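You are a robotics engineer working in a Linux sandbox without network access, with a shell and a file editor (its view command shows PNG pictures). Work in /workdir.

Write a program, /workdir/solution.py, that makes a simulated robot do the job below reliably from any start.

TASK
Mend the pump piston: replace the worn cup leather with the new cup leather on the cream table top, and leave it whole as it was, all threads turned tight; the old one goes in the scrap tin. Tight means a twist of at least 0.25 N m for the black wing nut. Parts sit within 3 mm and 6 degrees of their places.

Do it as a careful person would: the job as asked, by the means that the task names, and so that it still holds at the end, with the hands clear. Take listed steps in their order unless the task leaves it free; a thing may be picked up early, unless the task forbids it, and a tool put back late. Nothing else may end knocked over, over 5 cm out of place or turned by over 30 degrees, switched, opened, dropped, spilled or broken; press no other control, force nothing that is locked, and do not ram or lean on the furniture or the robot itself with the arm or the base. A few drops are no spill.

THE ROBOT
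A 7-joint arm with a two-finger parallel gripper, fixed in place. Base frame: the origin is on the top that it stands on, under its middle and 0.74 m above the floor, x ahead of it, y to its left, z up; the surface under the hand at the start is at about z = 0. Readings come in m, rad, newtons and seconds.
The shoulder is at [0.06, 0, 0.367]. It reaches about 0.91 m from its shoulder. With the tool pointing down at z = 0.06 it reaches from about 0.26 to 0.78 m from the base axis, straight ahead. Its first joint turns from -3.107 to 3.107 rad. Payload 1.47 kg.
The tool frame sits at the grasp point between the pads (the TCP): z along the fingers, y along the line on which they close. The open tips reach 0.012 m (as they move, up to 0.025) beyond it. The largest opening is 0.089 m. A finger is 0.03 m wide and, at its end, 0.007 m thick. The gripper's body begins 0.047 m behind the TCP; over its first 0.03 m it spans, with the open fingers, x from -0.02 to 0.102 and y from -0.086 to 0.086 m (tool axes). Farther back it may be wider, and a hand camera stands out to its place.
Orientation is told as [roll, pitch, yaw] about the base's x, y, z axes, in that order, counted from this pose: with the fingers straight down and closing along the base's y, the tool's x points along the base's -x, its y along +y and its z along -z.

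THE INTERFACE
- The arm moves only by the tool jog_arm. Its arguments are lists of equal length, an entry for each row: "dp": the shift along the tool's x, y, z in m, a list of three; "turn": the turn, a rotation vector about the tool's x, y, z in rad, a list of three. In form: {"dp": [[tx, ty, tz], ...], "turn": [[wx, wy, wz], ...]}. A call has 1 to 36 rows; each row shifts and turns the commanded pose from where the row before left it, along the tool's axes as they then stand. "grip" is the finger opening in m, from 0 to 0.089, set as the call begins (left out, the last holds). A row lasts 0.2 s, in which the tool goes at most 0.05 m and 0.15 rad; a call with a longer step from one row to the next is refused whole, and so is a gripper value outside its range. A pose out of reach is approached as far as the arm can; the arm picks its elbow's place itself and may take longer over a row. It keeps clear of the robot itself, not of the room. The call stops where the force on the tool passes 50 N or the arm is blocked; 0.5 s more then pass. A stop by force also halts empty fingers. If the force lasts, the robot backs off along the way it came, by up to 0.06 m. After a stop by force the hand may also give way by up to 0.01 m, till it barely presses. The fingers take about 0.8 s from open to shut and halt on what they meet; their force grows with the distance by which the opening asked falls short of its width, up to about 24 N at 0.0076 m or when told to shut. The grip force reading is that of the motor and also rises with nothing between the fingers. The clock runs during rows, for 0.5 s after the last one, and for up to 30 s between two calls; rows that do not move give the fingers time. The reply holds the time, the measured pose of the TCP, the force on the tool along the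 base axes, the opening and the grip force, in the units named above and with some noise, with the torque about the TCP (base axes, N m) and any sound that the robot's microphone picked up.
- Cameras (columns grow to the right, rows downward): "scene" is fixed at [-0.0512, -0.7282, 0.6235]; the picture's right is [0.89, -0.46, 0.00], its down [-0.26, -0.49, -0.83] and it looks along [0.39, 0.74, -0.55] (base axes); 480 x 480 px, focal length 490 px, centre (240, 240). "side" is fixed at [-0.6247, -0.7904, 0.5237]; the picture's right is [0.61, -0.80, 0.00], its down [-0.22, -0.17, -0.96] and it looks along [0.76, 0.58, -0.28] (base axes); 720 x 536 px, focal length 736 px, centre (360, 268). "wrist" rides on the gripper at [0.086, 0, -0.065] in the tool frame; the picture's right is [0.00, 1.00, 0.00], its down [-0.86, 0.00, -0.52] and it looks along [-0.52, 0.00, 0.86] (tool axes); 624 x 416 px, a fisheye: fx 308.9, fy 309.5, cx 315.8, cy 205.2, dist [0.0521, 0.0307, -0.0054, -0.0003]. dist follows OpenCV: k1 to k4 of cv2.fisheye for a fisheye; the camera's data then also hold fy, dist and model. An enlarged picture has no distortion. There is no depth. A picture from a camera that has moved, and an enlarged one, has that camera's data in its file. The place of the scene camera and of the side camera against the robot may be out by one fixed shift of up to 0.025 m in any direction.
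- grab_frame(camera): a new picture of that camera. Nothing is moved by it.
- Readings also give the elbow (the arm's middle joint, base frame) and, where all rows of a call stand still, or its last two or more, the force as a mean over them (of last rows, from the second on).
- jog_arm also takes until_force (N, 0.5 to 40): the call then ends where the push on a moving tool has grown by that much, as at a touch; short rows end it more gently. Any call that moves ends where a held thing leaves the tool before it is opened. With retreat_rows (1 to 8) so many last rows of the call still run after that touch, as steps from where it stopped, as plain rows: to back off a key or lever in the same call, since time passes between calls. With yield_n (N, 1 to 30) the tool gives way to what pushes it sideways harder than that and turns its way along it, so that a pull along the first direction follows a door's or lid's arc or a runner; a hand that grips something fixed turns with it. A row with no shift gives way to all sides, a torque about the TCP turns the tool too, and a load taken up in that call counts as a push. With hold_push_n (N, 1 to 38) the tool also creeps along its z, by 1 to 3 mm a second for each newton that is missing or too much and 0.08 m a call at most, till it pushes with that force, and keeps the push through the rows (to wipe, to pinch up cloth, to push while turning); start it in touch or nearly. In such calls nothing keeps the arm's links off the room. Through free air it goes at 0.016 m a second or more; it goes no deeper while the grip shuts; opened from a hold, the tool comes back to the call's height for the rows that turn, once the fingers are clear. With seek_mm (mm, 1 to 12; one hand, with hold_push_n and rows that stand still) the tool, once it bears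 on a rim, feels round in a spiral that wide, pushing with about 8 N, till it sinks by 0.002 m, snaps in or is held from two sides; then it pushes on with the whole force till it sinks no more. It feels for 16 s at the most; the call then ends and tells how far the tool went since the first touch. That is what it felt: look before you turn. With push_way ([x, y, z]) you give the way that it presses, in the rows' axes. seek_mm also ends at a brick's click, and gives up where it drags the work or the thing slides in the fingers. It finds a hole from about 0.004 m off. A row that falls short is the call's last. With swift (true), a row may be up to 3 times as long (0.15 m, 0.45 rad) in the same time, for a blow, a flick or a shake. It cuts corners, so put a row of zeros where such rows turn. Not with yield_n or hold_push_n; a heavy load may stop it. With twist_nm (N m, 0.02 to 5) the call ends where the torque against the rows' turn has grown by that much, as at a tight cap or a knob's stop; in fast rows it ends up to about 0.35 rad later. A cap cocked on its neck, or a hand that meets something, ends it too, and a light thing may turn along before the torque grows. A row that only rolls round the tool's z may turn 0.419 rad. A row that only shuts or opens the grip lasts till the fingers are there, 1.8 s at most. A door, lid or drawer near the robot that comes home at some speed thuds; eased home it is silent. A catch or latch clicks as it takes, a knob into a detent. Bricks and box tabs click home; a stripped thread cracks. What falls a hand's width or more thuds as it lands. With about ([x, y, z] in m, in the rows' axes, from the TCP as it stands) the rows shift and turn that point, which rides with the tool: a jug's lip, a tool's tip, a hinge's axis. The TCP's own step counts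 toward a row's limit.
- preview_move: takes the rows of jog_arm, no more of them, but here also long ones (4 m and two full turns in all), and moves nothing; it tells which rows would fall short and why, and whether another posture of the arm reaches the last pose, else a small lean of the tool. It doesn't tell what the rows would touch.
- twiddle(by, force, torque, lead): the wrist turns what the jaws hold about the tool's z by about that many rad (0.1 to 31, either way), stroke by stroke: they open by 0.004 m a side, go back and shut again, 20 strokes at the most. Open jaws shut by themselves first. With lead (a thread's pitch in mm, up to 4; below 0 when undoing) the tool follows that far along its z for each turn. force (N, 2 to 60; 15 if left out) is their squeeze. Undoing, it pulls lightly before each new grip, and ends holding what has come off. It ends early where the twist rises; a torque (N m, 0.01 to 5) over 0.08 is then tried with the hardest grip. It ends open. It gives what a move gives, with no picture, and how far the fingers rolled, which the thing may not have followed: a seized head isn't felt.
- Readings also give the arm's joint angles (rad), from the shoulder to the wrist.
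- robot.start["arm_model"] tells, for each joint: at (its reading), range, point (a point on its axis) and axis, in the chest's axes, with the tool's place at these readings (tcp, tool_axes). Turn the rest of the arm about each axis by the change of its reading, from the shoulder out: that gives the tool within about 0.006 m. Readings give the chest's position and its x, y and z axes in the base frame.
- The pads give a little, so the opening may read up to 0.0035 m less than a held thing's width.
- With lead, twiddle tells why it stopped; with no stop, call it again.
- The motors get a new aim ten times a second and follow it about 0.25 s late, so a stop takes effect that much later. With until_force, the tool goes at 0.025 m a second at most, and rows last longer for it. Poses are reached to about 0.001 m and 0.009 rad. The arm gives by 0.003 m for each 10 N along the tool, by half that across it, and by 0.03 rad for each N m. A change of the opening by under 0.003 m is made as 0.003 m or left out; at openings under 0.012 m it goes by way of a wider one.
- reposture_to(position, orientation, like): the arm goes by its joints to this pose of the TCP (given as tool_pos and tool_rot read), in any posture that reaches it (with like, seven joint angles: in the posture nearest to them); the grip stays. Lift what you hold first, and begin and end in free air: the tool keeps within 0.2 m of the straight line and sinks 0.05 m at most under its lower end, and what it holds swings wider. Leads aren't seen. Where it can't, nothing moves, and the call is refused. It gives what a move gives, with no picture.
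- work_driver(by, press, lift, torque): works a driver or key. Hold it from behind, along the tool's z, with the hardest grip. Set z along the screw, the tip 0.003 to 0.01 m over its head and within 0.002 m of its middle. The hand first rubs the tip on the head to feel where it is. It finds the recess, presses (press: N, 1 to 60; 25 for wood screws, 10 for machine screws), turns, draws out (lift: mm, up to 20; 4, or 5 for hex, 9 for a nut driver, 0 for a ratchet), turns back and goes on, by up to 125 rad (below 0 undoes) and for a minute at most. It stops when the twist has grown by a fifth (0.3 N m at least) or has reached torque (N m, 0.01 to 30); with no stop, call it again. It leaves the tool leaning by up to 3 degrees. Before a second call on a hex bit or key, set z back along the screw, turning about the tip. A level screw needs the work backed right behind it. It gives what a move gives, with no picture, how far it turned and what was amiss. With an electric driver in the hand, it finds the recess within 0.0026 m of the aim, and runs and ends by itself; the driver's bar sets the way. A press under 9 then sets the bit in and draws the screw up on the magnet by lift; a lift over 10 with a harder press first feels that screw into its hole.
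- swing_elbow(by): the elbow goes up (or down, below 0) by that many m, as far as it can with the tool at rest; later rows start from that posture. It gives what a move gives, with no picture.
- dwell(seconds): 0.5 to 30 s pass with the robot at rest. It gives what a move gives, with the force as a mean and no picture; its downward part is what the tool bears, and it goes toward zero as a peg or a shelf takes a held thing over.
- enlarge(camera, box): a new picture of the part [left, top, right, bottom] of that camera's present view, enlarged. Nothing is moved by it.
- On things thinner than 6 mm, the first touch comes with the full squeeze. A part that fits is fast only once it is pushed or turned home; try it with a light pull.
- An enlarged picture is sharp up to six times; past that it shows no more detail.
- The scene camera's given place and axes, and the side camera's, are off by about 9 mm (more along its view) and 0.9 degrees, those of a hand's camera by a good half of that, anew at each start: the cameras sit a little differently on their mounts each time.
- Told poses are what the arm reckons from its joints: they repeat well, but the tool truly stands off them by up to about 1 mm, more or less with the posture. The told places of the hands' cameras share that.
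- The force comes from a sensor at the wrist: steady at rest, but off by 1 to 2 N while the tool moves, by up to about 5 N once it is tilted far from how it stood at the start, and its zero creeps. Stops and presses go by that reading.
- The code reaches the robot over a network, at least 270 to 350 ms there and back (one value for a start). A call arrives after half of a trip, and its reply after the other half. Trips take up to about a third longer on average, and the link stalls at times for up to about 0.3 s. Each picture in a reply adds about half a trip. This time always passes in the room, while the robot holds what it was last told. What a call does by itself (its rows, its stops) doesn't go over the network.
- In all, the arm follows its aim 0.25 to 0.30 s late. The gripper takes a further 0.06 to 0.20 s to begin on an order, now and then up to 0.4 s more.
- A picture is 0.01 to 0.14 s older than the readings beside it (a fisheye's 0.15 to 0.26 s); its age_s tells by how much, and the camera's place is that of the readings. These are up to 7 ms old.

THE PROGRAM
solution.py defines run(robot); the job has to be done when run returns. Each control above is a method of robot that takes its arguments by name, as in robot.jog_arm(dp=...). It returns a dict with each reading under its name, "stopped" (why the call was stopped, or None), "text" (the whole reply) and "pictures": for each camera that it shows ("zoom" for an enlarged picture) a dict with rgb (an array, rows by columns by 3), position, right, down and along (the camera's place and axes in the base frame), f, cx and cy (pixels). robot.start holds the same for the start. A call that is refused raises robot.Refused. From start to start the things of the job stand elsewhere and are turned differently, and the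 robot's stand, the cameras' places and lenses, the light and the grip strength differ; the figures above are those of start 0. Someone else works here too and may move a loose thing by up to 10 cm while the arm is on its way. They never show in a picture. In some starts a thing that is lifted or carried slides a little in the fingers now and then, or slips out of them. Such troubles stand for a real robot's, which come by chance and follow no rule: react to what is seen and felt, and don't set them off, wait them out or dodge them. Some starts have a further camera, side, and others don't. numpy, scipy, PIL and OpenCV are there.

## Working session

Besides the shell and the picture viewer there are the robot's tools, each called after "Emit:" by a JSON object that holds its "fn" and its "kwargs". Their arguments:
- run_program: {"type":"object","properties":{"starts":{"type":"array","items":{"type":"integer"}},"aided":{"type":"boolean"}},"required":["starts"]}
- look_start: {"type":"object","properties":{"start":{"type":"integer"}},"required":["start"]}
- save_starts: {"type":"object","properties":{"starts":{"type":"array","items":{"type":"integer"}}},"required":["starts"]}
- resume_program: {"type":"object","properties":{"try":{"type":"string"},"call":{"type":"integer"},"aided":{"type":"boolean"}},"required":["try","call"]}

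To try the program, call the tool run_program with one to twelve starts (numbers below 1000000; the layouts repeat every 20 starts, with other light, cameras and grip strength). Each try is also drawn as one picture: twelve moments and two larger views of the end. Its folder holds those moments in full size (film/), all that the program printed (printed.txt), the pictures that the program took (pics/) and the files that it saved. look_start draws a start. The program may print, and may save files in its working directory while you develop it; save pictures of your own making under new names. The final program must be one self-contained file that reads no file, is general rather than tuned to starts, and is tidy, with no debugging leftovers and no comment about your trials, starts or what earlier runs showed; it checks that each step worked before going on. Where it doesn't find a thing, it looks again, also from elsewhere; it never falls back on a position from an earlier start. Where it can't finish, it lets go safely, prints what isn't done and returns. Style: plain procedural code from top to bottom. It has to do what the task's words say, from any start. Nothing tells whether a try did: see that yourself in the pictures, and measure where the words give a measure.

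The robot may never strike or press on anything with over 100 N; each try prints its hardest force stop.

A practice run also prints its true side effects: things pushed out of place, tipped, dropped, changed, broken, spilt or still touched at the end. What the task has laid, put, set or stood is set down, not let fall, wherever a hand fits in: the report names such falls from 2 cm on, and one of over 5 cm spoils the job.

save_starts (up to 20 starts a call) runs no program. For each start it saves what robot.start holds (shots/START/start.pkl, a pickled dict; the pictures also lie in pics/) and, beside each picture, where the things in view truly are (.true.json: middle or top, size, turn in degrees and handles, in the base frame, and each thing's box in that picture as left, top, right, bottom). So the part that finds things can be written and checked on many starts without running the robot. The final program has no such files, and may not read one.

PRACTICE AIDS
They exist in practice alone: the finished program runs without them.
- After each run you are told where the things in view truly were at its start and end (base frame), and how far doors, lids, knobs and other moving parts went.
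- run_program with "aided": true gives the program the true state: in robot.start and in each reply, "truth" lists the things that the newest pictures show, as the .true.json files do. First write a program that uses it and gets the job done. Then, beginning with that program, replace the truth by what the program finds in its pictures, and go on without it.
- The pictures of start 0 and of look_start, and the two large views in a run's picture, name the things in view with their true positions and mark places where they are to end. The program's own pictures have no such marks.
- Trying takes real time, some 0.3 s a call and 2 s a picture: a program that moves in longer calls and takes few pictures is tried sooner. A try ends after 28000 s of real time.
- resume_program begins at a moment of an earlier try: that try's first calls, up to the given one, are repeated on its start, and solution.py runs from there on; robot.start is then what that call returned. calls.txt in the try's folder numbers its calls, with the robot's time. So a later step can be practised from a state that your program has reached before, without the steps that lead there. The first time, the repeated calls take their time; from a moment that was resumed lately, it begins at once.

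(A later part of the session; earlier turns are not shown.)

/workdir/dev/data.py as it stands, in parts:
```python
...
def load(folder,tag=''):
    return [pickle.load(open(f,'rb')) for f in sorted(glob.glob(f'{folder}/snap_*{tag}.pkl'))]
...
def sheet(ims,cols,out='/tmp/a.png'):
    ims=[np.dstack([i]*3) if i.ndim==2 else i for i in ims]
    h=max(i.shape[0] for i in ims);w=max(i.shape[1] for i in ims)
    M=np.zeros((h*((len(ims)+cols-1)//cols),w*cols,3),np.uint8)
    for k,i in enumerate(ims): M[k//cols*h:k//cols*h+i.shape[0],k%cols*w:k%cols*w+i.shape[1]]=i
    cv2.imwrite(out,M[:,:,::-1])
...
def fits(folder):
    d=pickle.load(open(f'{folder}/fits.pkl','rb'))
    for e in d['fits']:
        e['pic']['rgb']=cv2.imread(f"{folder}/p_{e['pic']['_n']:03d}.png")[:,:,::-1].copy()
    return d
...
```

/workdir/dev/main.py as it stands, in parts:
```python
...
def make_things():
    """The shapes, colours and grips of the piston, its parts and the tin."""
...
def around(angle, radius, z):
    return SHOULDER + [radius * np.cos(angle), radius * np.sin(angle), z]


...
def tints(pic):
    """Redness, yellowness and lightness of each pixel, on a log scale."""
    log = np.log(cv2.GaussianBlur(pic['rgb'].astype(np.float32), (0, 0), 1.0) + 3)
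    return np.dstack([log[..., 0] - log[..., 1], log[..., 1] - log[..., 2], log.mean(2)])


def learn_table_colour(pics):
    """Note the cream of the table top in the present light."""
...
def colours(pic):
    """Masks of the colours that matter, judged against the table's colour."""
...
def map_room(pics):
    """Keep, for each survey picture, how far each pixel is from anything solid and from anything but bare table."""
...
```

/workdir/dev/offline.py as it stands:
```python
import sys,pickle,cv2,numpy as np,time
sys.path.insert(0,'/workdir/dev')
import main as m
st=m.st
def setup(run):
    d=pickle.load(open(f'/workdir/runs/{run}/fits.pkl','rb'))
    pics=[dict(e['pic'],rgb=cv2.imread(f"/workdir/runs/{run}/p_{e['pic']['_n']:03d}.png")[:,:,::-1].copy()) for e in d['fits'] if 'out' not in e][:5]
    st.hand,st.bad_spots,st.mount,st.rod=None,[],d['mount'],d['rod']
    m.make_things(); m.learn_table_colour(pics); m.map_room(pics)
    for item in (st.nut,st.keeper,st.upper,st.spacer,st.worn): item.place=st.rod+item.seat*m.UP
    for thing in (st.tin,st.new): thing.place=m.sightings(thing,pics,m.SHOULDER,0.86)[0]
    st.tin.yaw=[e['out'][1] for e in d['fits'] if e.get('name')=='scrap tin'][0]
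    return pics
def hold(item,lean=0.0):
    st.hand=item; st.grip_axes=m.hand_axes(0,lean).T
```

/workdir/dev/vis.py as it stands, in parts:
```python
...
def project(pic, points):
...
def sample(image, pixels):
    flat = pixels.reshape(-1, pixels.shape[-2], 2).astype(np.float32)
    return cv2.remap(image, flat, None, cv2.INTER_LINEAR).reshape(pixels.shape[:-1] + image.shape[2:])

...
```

```bash
cd /workdir && cat > /tmp/p.py <<'EOF'
import sys; sys.path.insert(0,'/workdir/dev')
from offline import *
import data
run='028_start244'
d=pickle.load(open(f'/workdir/runs/{run}/fits.pkl','rb'))
pics=[dict(e['pic'],rgb=cv2.imread(f"/workdir/runs/{run}/p_{e['pic']['_n']:03d}.png")[:,:,::-1].copy()) for e in d['fits'] if 'out' not in e]
st.mount=np.zeros(6); m.make_things(); m.learn_table_colour(pics[:5]); m.map_room(pics[:5]); print(st.table)
ims=[]
for p in pics[1:3]:
    C=m.colours(p); v=np.zeros_like(p['rgb'])
    for k,c in dict(table=(90,90,60),grey=(200,200,200),green=(0,255,0),tan=(255,140,0),red=(255,0,0),brass=(255,255,0)).items(): v[C[k]>0]=c
    v[st.fingers]//=3
    ims+=[p['rgb'],v]
data.sheet(ims,2)
rod=np.array([0.34,-0.1,0])
for p in pics[1:3]:
    T=m.tints(p)
    for z,r in ((0.016,0.034),(0.08,0.026),(0.098,0.017),(0,0.085)):
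        a=np.linspace(0,6.28,12,endpoint=False)
        s=m.sample(T,p,rod+np.c_[r*np.cos(a),r*np.sin(a),z+0*a])
        print(z,'red',np.round((s[:,0]-st.table[0])/st.table[1],1),'yel',np.round(s[:,1]/st.table[1]-1,1))
    break
EOF
python3 /tmp/p.py
```

```text
(np.float32(-0.03061146), np.float32(0.1896266))
0.016 red [-0.9 -1.6  0.3 -1.2 -1.2 -0.7 -0.9 -1.8 -1.9 -1.9 -2.1 -1.7] yel [-0.3 -0.6  0.3 -1.8 -1.8 -1.5 -0.6 -1.  -1.  -0.9 -0.7 -0.5]
0.08 red [-0.4 -0.5 -0.8 -1.2 -0.9 -1.1 -1.   0.1  0.8  0.8  0.7  0.6] yel [-0.2 -0.4 -1.4 -1.8 -1.5 -1.8 -1.7 -0.3  0.9  1.3  1.7  0.7]
0.098 red [-1.1 -1.1 -1.1 -1.3 -1.  -1.4 -1.1 -1.1 -1.2 -1.1 -1.1 -1. ] yel [-1.6 -1.7 -1.7 -1.8 -1.5 -1.8 -1.8 -1.8 -1.8 -1.7 -1.6 -1.6]
0 red [-0.6 -0.6 -0.7 -0.7 -0.7 -0.6  0.9 -0.7 -0.7 -0.7 -0.6 -0.6] yel [-0.4 -0.4 -0.3 -0.3 -0.5 -0.3  0.9 -0.3 -0.4 -0.3 -0.3 -0.4]
```

View /tmp/a.png

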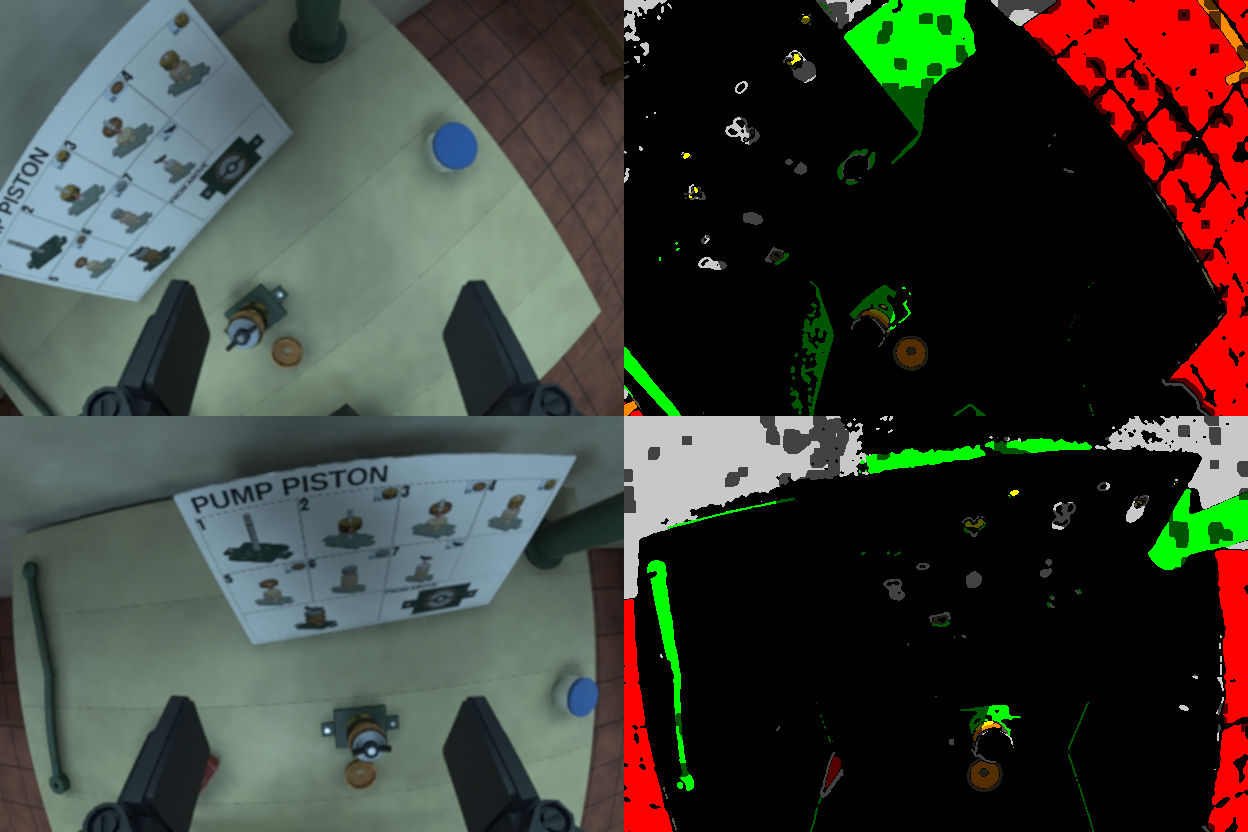

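```bash
cd /workdir && cat > dev/surveys.py <<'EOF'
"""all saved first surveys, with true places"""
import sys,glob,pickle,os,cv2,numpy as np
def all_surveys():
    out={}
    for f in sorted(glob.glob('/workdir/runs/0*_start*')):
        run=f.split('/')[-1]
        if run[:3] in ('016','017','018','019','020','023','026') or not os.path.exists(f+'/fits.pkl'): continue
        d=pickle.load(open(f+'/fits.pkl','rb'))
        es=[e for e in d['fits'] if 'out' not in e][:5]
        if len(es)<5 or not os.path.exists(f"{f}/p_{es[0]['pic']['_n']:03d}.png"): continue
        pics=[dict(e['pic'],rgb=cv2.imread(f"{f}/p_{e['pic']['_n']:03d}.png")[:,:,::-1].copy()) for e in es]
        T={}
        for p in pics:
            for t in p.get('_truth') or []:
                c=np.array(t.get('centre',t.get('top'))); n=t['name']
                T.setdefault('new' if n=='cup leather' and c[2]<0.02 else n,c)
        if 'new' in T: out[int(run.split('start')[1])]=(run,pics,T)
    return out
EOF
cat > /tmp/s.py <<'EOF'
import sys; sys.path.insert(0,'/workdir/dev')
from offline import *
from surveys import *
S=all_surveys(); print(len(S)); st.mount=np.zeros(6); R=[]
near=np.array([m.around(a,r,0) for a in np.arange(-1.5,1.3,0.04) for r in np.arange(0.2,0.52,0.01)])
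a=np.linspace(0,6.28,24,endpoint=False)
ring=lambda c,r,z: c*m.FLAT+np.c_[r*np.cos(a),r*np.sin(a),z+0*a]
for s,(run,pics,T) in S.items():
    def col(c,r,z):
        p=min(pics,key=lambda p: abs(m.project(p,c[None])[0,0]-312))
        return np.median(m.sample(m.tints(p),p,ring(c,r,z)),0)
    rod=T['valve cage']
    tab=col(rod,0.1,0); fin=np.median(np.vstack([m.tints(p)[330:370,150:170].reshape(-1,3) for p in pics]+[m.tints(p)[330:370,475:495].reshape(-1,3) for p in pics]),0)
    R.append(np.r_[s,tab,(fin-tab),(col(T['new'],0.017,0.004)-tab)[:2],(col(rod,0.017,0.098)-tab)[:2],(col(T['scrap tin'],0.03,0.004)-tab)[:2]])
R=np.array(R); np.save('/tmp/R.npy',R)
N='start tab_r tab_y tab_l fin_r fin_y fin_l tan_r tan_y grey_r grey_y tin_r tin_y'.split()
for k in range(1,len(N)): print(N[k],np.round(np.percentile(R[:,k],[0,5,25,50,75,95,100]),2),'corr tab_y %.2f fin_y %.2f tab_l %.2f tan_r %.2f'%tuple(np.corrcoef(R[:,k],R[:,j])[0,1] for j in (2,5,3,7)))
np.set_printoptions(suppress=True,linewidth=150)
print(np.round(R[np.argsort(R[:,2])[[0,1,2,-2,-1]]],2))
EOF
python3 /tmp/s.py
```

```text
57
tab_r [-0.16  0.02  0.04  0.08  0.1   0.13  0.17] corr tab_y 0.78 fin_y 0.06 tab_l 0.08 tan_r 0.08
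tab_y [0.12 0.18 0.21 0.24 0.27 0.31 0.35] corr tab_y 1.00 fin_y 0.15 tab_l 0.02 tan_r 0.07
tab_l [4.3  4.37 4.58 4.7  4.78 4.87 4.93] corr tab_y 0.02 fin_y -0.07 tab_l 1.00 tan_r 0.15
fin_r [-0.11 -0.1  -0.05 -0.03 -0.    0.02  0.04] corr tab_y 0.25 fin_y 0.88 tab_l 0.02 tan_r -0.17
fin_y [-0.32 -0.26 -0.23 -0.18 -0.13 -0.08 -0.06] corr tab_y 0.15 fin_y 1.00 tab_l -0.07 tan_r -0.17
fin_l [-1.82 -1.67 -1.42 -1.27 -1.17 -0.94 -0.85] corr tab_y -0.29 fin_y -0.36 tab_l -0.05 tan_r 0.01
tan_r [0.21 0.28 0.3  0.31 0.31 0.32 0.33] corr tab_y 0.07 fin_y -0.17 tab_l 0.15 tan_r 1.00
tan_y [0.18 0.22 0.24 0.26 0.28 0.3  0.33] corr tab_y 0.17 fin_y -0.06 tab_l -0.21 tan_r 0.70
grey_r [-0.12 -0.1  -0.09 -0.08 -0.07 -0.04 -0.04] corr tab_y -0.08 fin_y 0.21 tab_l -0.15 tan_r -0.54
grey_y [-0.28 -0.26 -0.25 -0.24 -0.23 -0.2  -0.19] corr tab_y 0.02 fin_y -0.07 tab_l -0.22 tan_r -0.33
tin_r [0.11 0.17 0.34 0.47 0.69 0.74 0.75] corr tab_y -0.02 fin_y -0.01 tab_l 0.33 tan_r 0.26
tin_y [-0.27 -0.25 -0.21 -0.17 -0.09 -0.08 -0.07] corr tab_y 0.01 fin_y -0.08 tab_l 0.30 tan_r 0.30
[[244.    -0.16   0.12   4.7   -0.09  -0.18  -1.15   0.29   0.23  -0.09  -0.26   0.34  -0.23]
 [101.     0.02   0.17   4.68   0.    -0.11  -1.37   0.3    0.27  -0.09  -0.24   0.51  -0.17]
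 [133.     0.06   0.18   4.84  -0.05  -0.23  -1.35   0.31   0.24  -0.08  -0.25   0.69  -0.1 ]
 [110.     0.14   0.33   4.81  -0.    -0.12  -1.43   0.32   0.28  -0.09  -0.24   0.63  -0.09]
 [202.     0.17   0.35   4.75  -0.01  -0.15  -1.35   0.24   0.21  -0.04  -0.19   0.28  -0.27]]
```

```bash
cd /workdir && wc -l dev/main.py && sed -n 1,420p dev/main.py
```

```text
1116 dev/main.py
"""Mend the pump piston: take it apart, swap the worn cup leather for the new one and screw it together again.

All things are found with the wrist camera: roughly by colour, then exactly by fitting their outlines.
A hand pose is a TCP position, a heading (where the camera side points) and a lean (fingers toward that side).
"""
from types import SimpleNamespace

import cv2
import numpy as np
from scipy.optimize import least_squares, minimize
from scipy.spatial.transform import Rotation

UP = np.array([0.0, 0.0, 1.0])
FLAT = np.array([1.0, 1.0, 0.0])
DOWNWARD = np.diag([-1.0, 1.0, -1.0])
SHOULDER = np.array([0.06, 0.0, 0.0])
WRIST = 0.247           # from the TCP back to the wrist
REST = [0.0] * 6

CARRY = 0.18            # TCP height at which a held part clears the rod
HIGH = 0.32             # TCP height that clears everything on the table
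ROD_TOP = 0.112
THREAD_START = 0.108    # height of the nut's foot where its thread takes
HALF_PITCH = 0.000875
HUB_FLAT = np.pi / 8    # the hub has flats at this angle to the wings
TIGHT = 0.7             # N m
TIN_FLOOR = 0.004
WIDE = 0.072            # finger opening that clears every part
LEANS = (-0.45, -0.3, -0.15, 0.0, 0.15, 0.3, 0.45)
LEAN_RANGE = (-0.45, 1.0)   # the hand clears the table between these
STEEP = 0.6             # past this lean the hand has to point straight away from the base
SURVEYS = [(0.42, (-1.35, -0.72, -0.09, 0.54, 1.17)), (0.52, (-1.9, -1.05, -0.4, 0.25, 0.9, 1.7))]

st = SimpleNamespace()


class Unfinished(Exception):
    """A step could not be done."""


# ---------------------------------------------------------------- the things

def turned(*rings):
    """Corner points of a round convex solid with the given (radius, height) rings."""
    a = np.linspace(0, 2 * np.pi, 48, endpoint=False)
    return np.vstack([np.c_[r * np.cos(a), r * np.sin(a), np.full_like(a, z)] for r, z in rings])


def slab(x, y, corner, z):
    """Corner points of a level rectangle with round corners."""
    a = np.linspace(0, 2 * np.pi, 24, endpoint=False) + np.pi / 24
    return np.c_[np.sign(np.cos(a)) * (x - corner) + corner * np.cos(a),
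                 np.sign(np.sin(a)) * (y - corner) + corner * np.sin(a), np.full_like(a, z)]


def solid_thing(name, height, radius, from_above, from_below=(), pattern=()):
    """A thing's shape is a list of convex solids, the nearer ones first: one list for each end it is seen from.
    Its place is its foot, under its middle; it lies turned by yaw from a resting pose."""
    views = [[solid - height / 2 * UP for solid in solids] for solids in (from_above, from_below or from_above)]
    return SimpleNamespace(name=name, height=height, radius=radius, views=views, pattern=pattern,
                           place=None, yaw=0.0, rest=np.eye(3))


def part(name, shape, colour, width, held, tips, seat, rests):
    """A loose part: its width free and in the grip, the finger tips' height over its foot, its seat on the rod,
    and the (tilt, roll) poses in which it can lie. A pattern is a list of rings: colour, height, inner and outer
    radius, share of the ring in that colour."""
    height = max(solid[:, 2].max() for solid in shape[0])
    pattern = [(colour, 0.8 * height, 0.0, max(width / 2, 0.014), 0.6), ('ground', 0, 0.038, 0.046, 1)]
    item = solid_thing(name, height, 0.028, *shape, pattern)
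    vars(item).update(colour=colour, width=width, held=held, tips=tips, seat=seat, rests=rests, fallen=False)
    return item


def disc_shape(height, groove=None):
    """A chamfered disc with a bore, and perhaps a groove between two heights."""
    def face(z):
        return [turned((0.0066, z)), turned((0.0215, z))]

    if groove is None:
        body = [turned((0.0215, 0), (0.0235, 0.002), (0.0235, height - 0.002), (0.0215, height))]
        return face(height) + body, face(0) + body
    low, high = turned((0.0235, groove[0])), turned((0.0235, groove[1]))
    lower = turned((0.0215, 0), (0.0235, 0.002), (0.0235, groove[0]))
    upper = turned((0.0235, groove[1]), (0.0235, height - 0.002), (0.0215, height))
    return face(height) + [upper, low, lower], face(0) + [lower, high, upper]


def make_things():
    """The shapes, colours and grips of the piston, its parts and the tin."""
    wing = np.array([(x, y, z) for y in (-0.003, 0.003)
                     for x, z in [(0.011, 0.002), (0.027, 0.0063), (0.028, 0.0165), (0.023, 0.019), (0.011, 0.012)]])
    wings, hub = [wing, wing * [-1, 1, 1]], turned((0.0115, 0.012), (0.0115, 0))
    nut = [turned((0.0063, 0.012)), *wings, hub], [turned((0.0063, 0)), hub, *wings]
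    wall = turned((0.028, 0.015), (0.028, 0.003), (0.025, 0))
    cup = [turned((0.0066, 0.004)), turned((0.0255, 0.015)), wall], [turned((0.0066, 0)), turned((0.025, 0)), wall]
    side, over = (np.pi / 2, 0), (np.pi, 0)
    st.nut = part('wing nut', nut, 'black', 0.022, 0.0212, 0.0028, 0.098,
                  [(np.pi / 2, 0.3), (np.pi / 2, -0.3), (2.45, 0), over])
    st.keeper = part('iron keeper', disc_shape(0.024), 'grey', 0.046, 0.0458, 0.0135, 0.074, [side])
    st.upper = part('upper leather', cup, 'tan', 0.056, 0.051, 0.006, 0.070, [side, over])
    st.spacer = part('brass spacer', disc_shape(0.026, (0.009, 0.015)), 'brass', 0.046, 0.0458, 0.0135, 0.044,
                     [side, over])
    st.worn = part('worn leather', cup, 'dark', 0.056, 0.051, 0.007, 0.040, [side, over])
    st.new = part('new leather', cup, 'tan', 0.056, 0.051, 0.007, 0.040, [side, over])
    st.parts = [st.nut, st.keeper, st.upper, st.spacer, st.worn, st.new]
    st.tin = solid_thing('scrap tin', 0.035, 0.08, [slab(0.062, 0.052, 0.009, 0.035), slab(0.065, 0.055, 0.012, 0.035)],
                         pattern=[('red', 0.02, 0, 0.064, 0.95), ('table', 0, 0.095, 0.105, 1)])
    stack = [turned((0.005, 0.112), (0.006, 0.111)), *[solid + st.nut.seat * UP for solid in (*wings, hub)],
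             turned((0.0215, 0.098)), turned((0.0235, 0.096)), turned((0.028, 0.085), (0.028, 0.0725)),
             turned((0.028, 0.055), (0.028, 0.0425)), turned((0.026, 0.04), (0.026, 0.018))]
    st.piston = solid_thing('piston', 0.18, 0.028, stack,
                            pattern=[('green', 0.016, 0.028, 0.04, 0.5), ('tan', 0.08, 0.02, 0.03, 0.4),
                                     ('grey', 0.1, 0, 0.02, 0.8), ('table', 0, 0.08, 0.09, 0.9)])


def half_height(thing, axes):
    """How far a thing's middle is above its lowest point when it lies along these axes."""
    return -min((solid @ axes[2]).min() for solid in thing.views[0])


def tilt(item):
    return np.arccos(np.clip(item.rest[2, 2], -1, 1))


# ---------------------------------------------------------------- geometry and motion

def wrap(angle, period=2 * np.pi):
    return (angle + period / 2) % period - period / 2


def rotation(vector):
    return Rotation.from_rotvec(vector).as_matrix()


def apart(a, b):
    """Level distance."""
    return np.linalg.norm((a - b)[..., :2], axis=-1)


def azimuth(point):
    return np.arctan2(point[..., 1] - SHOULDER[1], point[..., 0] - SHOULDER[0])


def around(angle, radius, z):
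    return SHOULDER + [radius * np.cos(angle), radius * np.sin(angle), z]


def at_height(point, z):
    return point * FLAT + z * UP


def hand_axes(heading, lean=0.0):
    """The tool's axes, as columns."""
    return rotation((heading + np.pi) * UP) @ DOWNWARD @ rotation([0, lean, 0])


def tips_beyond(opening):
    """How far the finger tips reach past the TCP; they swing on an arc."""
    return np.sqrt(0.055 ** 2 - (opening / 2 - 0.009) ** 2) - 0.03


def note(reply):
    """Keep the readings of a reply; tell whether the call ran to its end."""
    st.reply = reply
    st.pos = np.array(reply['tool_pos'])
    st.axes = Rotation.from_euler('xyz', reply['tool_rot']).as_matrix() @ DOWNWARD
    st.opening = reply['gripper_width']
    roughly = azimuth(st.pos) - reply['joint angles'][6]
    st.heading = roughly + wrap(np.arctan2(st.axes[0, 1], -st.axes[1, 1]) - roughly)
    st.lean = np.arctan2(st.axes[2, 0], -st.axes[2, 2])
    return not reply.get('stopped')


def jog(rows, **options):
    """Run rows of [shift, turn] in the tool's axes."""
    rows = np.array(rows, float)
    for first in range(0, len(rows), 36):
        some = rows[first:first + 36]
        if not note(st.robot.jog_arm(dp=some[:, :3].tolist(), turn=some[:, 3:].tolist(), **options)):
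            return False
    return True


def set_grip(opening):
    jog([REST] * 2, grip=opening)


def line_to(goal, shares):
    """Points of a nearly straight way to a goal; it keeps off the base and passes in front of it."""
    ends, straight = np.array([st.pos, goal]), st.pos + np.outer(shares, goal - st.pos)
    sides = np.interp(shares, [0, 1], azimuth(ends))
    least = np.interp(shares, [0, 1], np.minimum(apart(ends, SHOULDER), 0.32))
    return np.array([*map(around, sides, np.maximum(apart(straight, SHOULDER), least), straight[:, 2])])


def wound_up():
    """Tell whether the shoulder or the wrist has turned over, which leaves its joints little room."""
    joints = st.reply['joint angles']
    return abs(joints[2]) > 1.4 or abs(joints[4]) > 2.2 or joints[5] < -0.5


def lift_elbow():
    """Bring the elbow back up if it has wandered to one side."""
    side = azimuth(st.pos - WRIST * st.axes[:, 2])
    if abs((st.reply['elbow'] - SHOULDER) @ [-np.sin(side), np.cos(side), 0]) > 0.12 and not wound_up():
        note(st.robot.swing_elbow(by=0.3))


def rows_to(goal, heading, lean, step):
    """Rows that lead to a hand pose in shifts no longer than a step."""
    swings = st.heading - azimuth(st.pos), heading - azimuth(goal)
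    slant = Rotation.from_matrix(hand_axes(st.heading, st.lean).T @ st.axes).as_rotvec()

    def rows(count):
        shares = np.linspace(0, 1, count + 1)
        points = line_to(goal, shares)
        headings = azimuth(points) + np.interp(shares, [0, 1], swings)
        leans = np.interp(shares, [0, 1], [st.lean, lean])
        axes = np.array([*map(hand_axes, headings, leans)]) @ rotation(np.outer(1 - shares, slant))
        back = axes[:-1].transpose(0, 2, 1)
        shifts = (back @ np.diff(points, axis=0)[..., None])[..., 0]
        return np.c_[shifts, Rotation.from_matrix(back @ axes[1:]).as_rotvec()]

    fine = rows(40)
    count = 40 * max(np.linalg.norm(fine[:, :3], axis=1).max() / step, np.linalg.norm(fine[:, 3:], axis=1).max() / 0.13)
    return [*rows(int(count) + 1), REST]


def move(goal, heading=None, lean=None, step=0.04, **options):
    """Go to a hand pose, in shorter steps if the arm falls behind; tell whether nothing stopped the move."""
    heading = st.heading if heading is None else heading
    lean = st.lean if lean is None else lean
    for share in (1, 0.5, 0.25):
        if not jog(rows_to(goal, heading, lean, share * step), **options):
            return False
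        if np.linalg.norm(st.pos - goal) < 0.012:
            break
        lift_elbow()
    return True


def settle(goal, heading, lean):
    """Take out what a longer move has left over."""
    for _ in range(2):
        if np.linalg.norm(st.pos - goal) < 0.0007:
            return
        move(goal, heading, lean)


def feel_to(goal, heading=None, lean=None):
    """Go slowly toward a goal; tell whether something was touched."""
    return not move(goal, heading, lean, step=0.005, until_force=4)


def rise(z=CARRY):
    return st.pos[2] > z - 0.005 or move(at_height(st.pos, z))


def take_working_posture(side, most_swing=1.5):
    """Go high up on one side of the base and straighten the arm, so that the wrist can roll far both ways."""
    rise(HIGH)
    move(around(side, 0.42, 0.42), side + np.clip(st.heading - azimuth(st.pos), -most_swing, most_swing), 0.0)
    for radius, swing in [(0.42, st.heading - azimuth(st.pos)), (0.42, 0.0), (0.35, 0.0), (0.5, 0.0)]:
        try:
            note(st.robot.reposture_to(position=around(side, radius, 0.42).tolist(),
                                       orientation=[0, 0, wrap(side + swing + np.pi)],
                                       like=[side, -0.2, 0, 2.0, 0, 1.3, -swing]))
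            return
        except st.robot.Refused:
            continue


def go_over(goal, heading, lean, **options):
    """Go to a pose over whatever is tall on the way; tell whether nothing stopped the move."""
    way = line_to(goal, np.linspace(0, 1, 30))
    between = way[(apart(way, st.pos) > 0.05) & (apart(way, goal) > 0.05) & (apart(way, st.rod) > 0.15)]
    if len(between) and free_space(between - 0.04 * UP).min() < 0.005 and min(st.pos[2], goal[2]) < HIGH - 0.01:
        if not (rise(HIGH) and move(at_height(goal, max(goal[2], HIGH)), heading, lean)):
            return False
    return move(goal, heading, lean, **options)


def travel(goal, heading, lean=0.0, **options):
    """Go to a pose at carrying height or above, with the arm in a good posture; tell whether the hand got there."""
    rise()
    for again in (False, True):
        if again or wound_up():
            take_working_posture(azimuth(st.pos))
        if lean > STEEP:
            take_working_posture(azimuth(goal), 0.0)
        if not go_over(goal, heading, lean, **options):
            return False
        if not again:
            lift_elbow()
        if np.linalg.norm(st.pos - goal) < 0.012 and (again or lean > STEEP or not wound_up()):
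            return True
    return False


# ---------------------------------------------------------------- pictures

def camera(pic, mount):
    """True place and axes of the wrist camera, given how it sits on its mount (shift and turn)."""
    axes = np.array([pic['right'], pic['down'], pic['along']]).T
    return pic['position'] + axes @ mount[:3], axes @ rotation(mount[3:])


def project(pic, points):
    """Where points show in a wrist picture, plain or enlarged."""
    eye, axes = camera(pic, st.mount)
    x, y, z = np.moveaxis((points - eye) @ axes, -1, 0)
    if 'dist' in pic:
        side = np.hypot(x, y) + 1e-9
        angle = np.minimum(np.arctan2(side, z), 1.5)
        scale = angle * np.polyval([*pic['dist'][::-1], 1], angle ** 2) / side
    else:
        scale = 1 / np.maximum(z, 1e-3)
    return np.stack([pic['cx'] + pic['f'] * x * scale, pic['cy'] + pic.get('fy', pic['f']) * y * scale], -1)


def sample(image, pic, points):
    """What an image of a picture's size holds where the points show; zero outside it."""
    pixels = project(pic, points).astype(np.float32)
    values = cv2.remap(image, pixels.reshape(-1, pixels.shape[-2], 2), None, cv2.INTER_LINEAR)
    return values.reshape(pixels.shape[:-1] + image.shape[2:])


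def picture():
    return st.robot.grab_frame(camera='wrist')['pictures']['wrist']


def close_up(point, radius):
    """An enlarged picture of the surroundings of a point."""
    lens = st.robot.start['pictures']['wrist']
    shift, axes = st.axes @ st.camera_shift, st.axes @ st.camera_axes
    now = dict(lens, position=st.pos + shift, right=axes[:, 0], down=axes[:, 1], along=axes[:, 2])
    pixels = project(now, point + radius * np.vstack([axes.T[:2], -axes.T[:2]]))
    size = np.array(lens['rgb'].shape[1::-1])
    corners = np.r_[np.clip(pixels.min(0), 0, size - 40), np.clip(pixels.max(0), 40, size)]
    return st.robot.enlarge(camera='wrist', box=[int(v) for v in corners])['pictures']['zoom']


def tints(pic):
    """Redness, yellowness and lightness of each pixel, on a log scale."""
    log = np.log(cv2.GaussianBlur(pic['rgb'].astype(np.float32), (0, 0), 1.0) + 3)
    return np.dstack([log[..., 0] - log[..., 1], log[..., 1] - log[..., 2], log.mean(2)])


def learn_table_colour(pics):
    """Note the cream of the table top in the present light."""
    near = np.array([around(a, r, 0) for a in np.arange(-1.5, 1.3, 0.04) for r in np.arange(0.2, 0.52, 0.01)])
    red, yellow, light = np.vstack([sample(tints(pic), pic, near) for pic in pics]).T
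    cream = (abs(red - 0.08) < 0.22) & (yellow > 0.1) & (yellow < 0.6) & (light > 3.3)
    if cream.sum() < 100:
        raise Unfinished('the table top was not found')
    st.table = np.median(red[cream]), np.median(yellow[cream])


def colours(pic):
    """Masks of the colours that matter, judged against the table's colour."""
    red, yellow, light = np.moveaxis(tints(pic), -1, 0)
    red, yellow = (red - st.table[0]) / st.table[1], yellow / st.table[1] - 1
    cream = (abs(red) < 0.45) & (yellow > -0.33) & (yellow < 0.5)
    light = light - (np.median(light[cream]) if cream.any() else 0)
    table = cream & (light > -1.1)
    scarlet = (red > 1.2) & (yellow < 0.4)
    masks = dict(table=table, thing=~table, red=scarlet, ground=table | scarlet,
                 solid=~table & (red < 0.45) & ((yellow < 0.5) | (red < 0)),
                 tan=(red > 0.6) & (yellow > 0.5 * red) & (yellow < 1.7 * red),
                 brass=(yellow > 0.9) & (yellow > 1.7 * red) & (red > -0.1),
                 green=(red < -0.3) & (yellow > -0.8) & (light < -0.2),
                 grey=(yellow < -0.5) & (abs(red) < 0.7),
                 black=~table & (yellow < -0.2) & (abs(red) < 0.9) & (light < -0.35),
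                 dark=(light < -0.9) & (red < 1.1) & (yellow < 0.4))
    return {name: cv2.medianBlur(mask.astype(np.float32), 3) for name, mask in masks.items()}


def candidates(pics, pattern, centre, reach, cell=0.004):
    """Places on the table around a centre that look like a colour pattern, the best first."""
    steps = np.arange(-reach, reach, cell)
    grid = centre * FLAT + np.dstack(np.meshgrid(steps, steps, [0.0]))
    scores = []
    for pic in pics:
        masks, score = colours(pic), 1.0
        for colour, z, inner, outer, share in pattern:
            size = int(outer / cell)
            radii = np.hypot(*np.mgrid[-size:size + 1, -size:size + 1]) * cell
            ring = ((radii >= inner) & (radii <= outer)).astype(np.float32)
            shown = cv2.filter2D(sample(masks[colour] * ~st.fingers, pic, grid + z * UP), -1, ring / ring.sum())
            score = score * (np.minimum(shown / share, 1) + 0.1 * shown) / 1.1
        scores.append(score)
    score = np.max(scores, 0) + 0.3 * np.sum(scores, 0)
    score[(apart(grid, SHOULDER) > 0.85) | (apart(grid, SHOULDER) < 0.16) | (abs(azimuth(grid)) > 2.3)] = 0
    found = []
    while len(found) < 8 and score.max() > 0.35:
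        found.append(grid.reshape(-1, 3)[score.argmax()])
        score[apart(grid, found[-1]) < 0.02 + 1.2 * pattern[0][3]] = 0
    return found


def outline(pic, solids):
    """Points on the visible outlines of convex solids, and the doubled direction of their normals in the picture."""
    points, normals, hulls = [], [], []
    for solid in solids:
        pixels = project(pic, solid).astype(np.float32)
        a = cv2.convexHull(pixels, returnPoints=False)[:, 0]
        b = np.roll(a, -1)
        run_up = np.r_[0, np.cumsum(np.linalg.norm(solid[b] - solid[a], axis=1))]
        marks = np.arange(0, run_up[-1], 0.0015)
        k = np.searchsorted(run_up, marks, 'right') - 1
        spots = solid[a[k]] + (solid[b[k]] - solid[a[k]]) * ((marks - run_up[k]) / np.diff(run_up)[k])[:, None]
        seen = np.array([all(cv2.pointPolygonTest(hull, tuple(pixel), True) < -1.5 for hull in hulls)
                         for pixel in project(pic, spots)])
        twice = 2 * np.arctan2(*(pixels[b[k]] - pixels[a[k]]).T[::-1])
        points.append(spots[seen])
        normals.append(-np.c_[np.cos(twice), np.sin(twice)][seen])
        hulls.append(pixels[a])
    return np.vstack(points), np.vstack(normals)
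```

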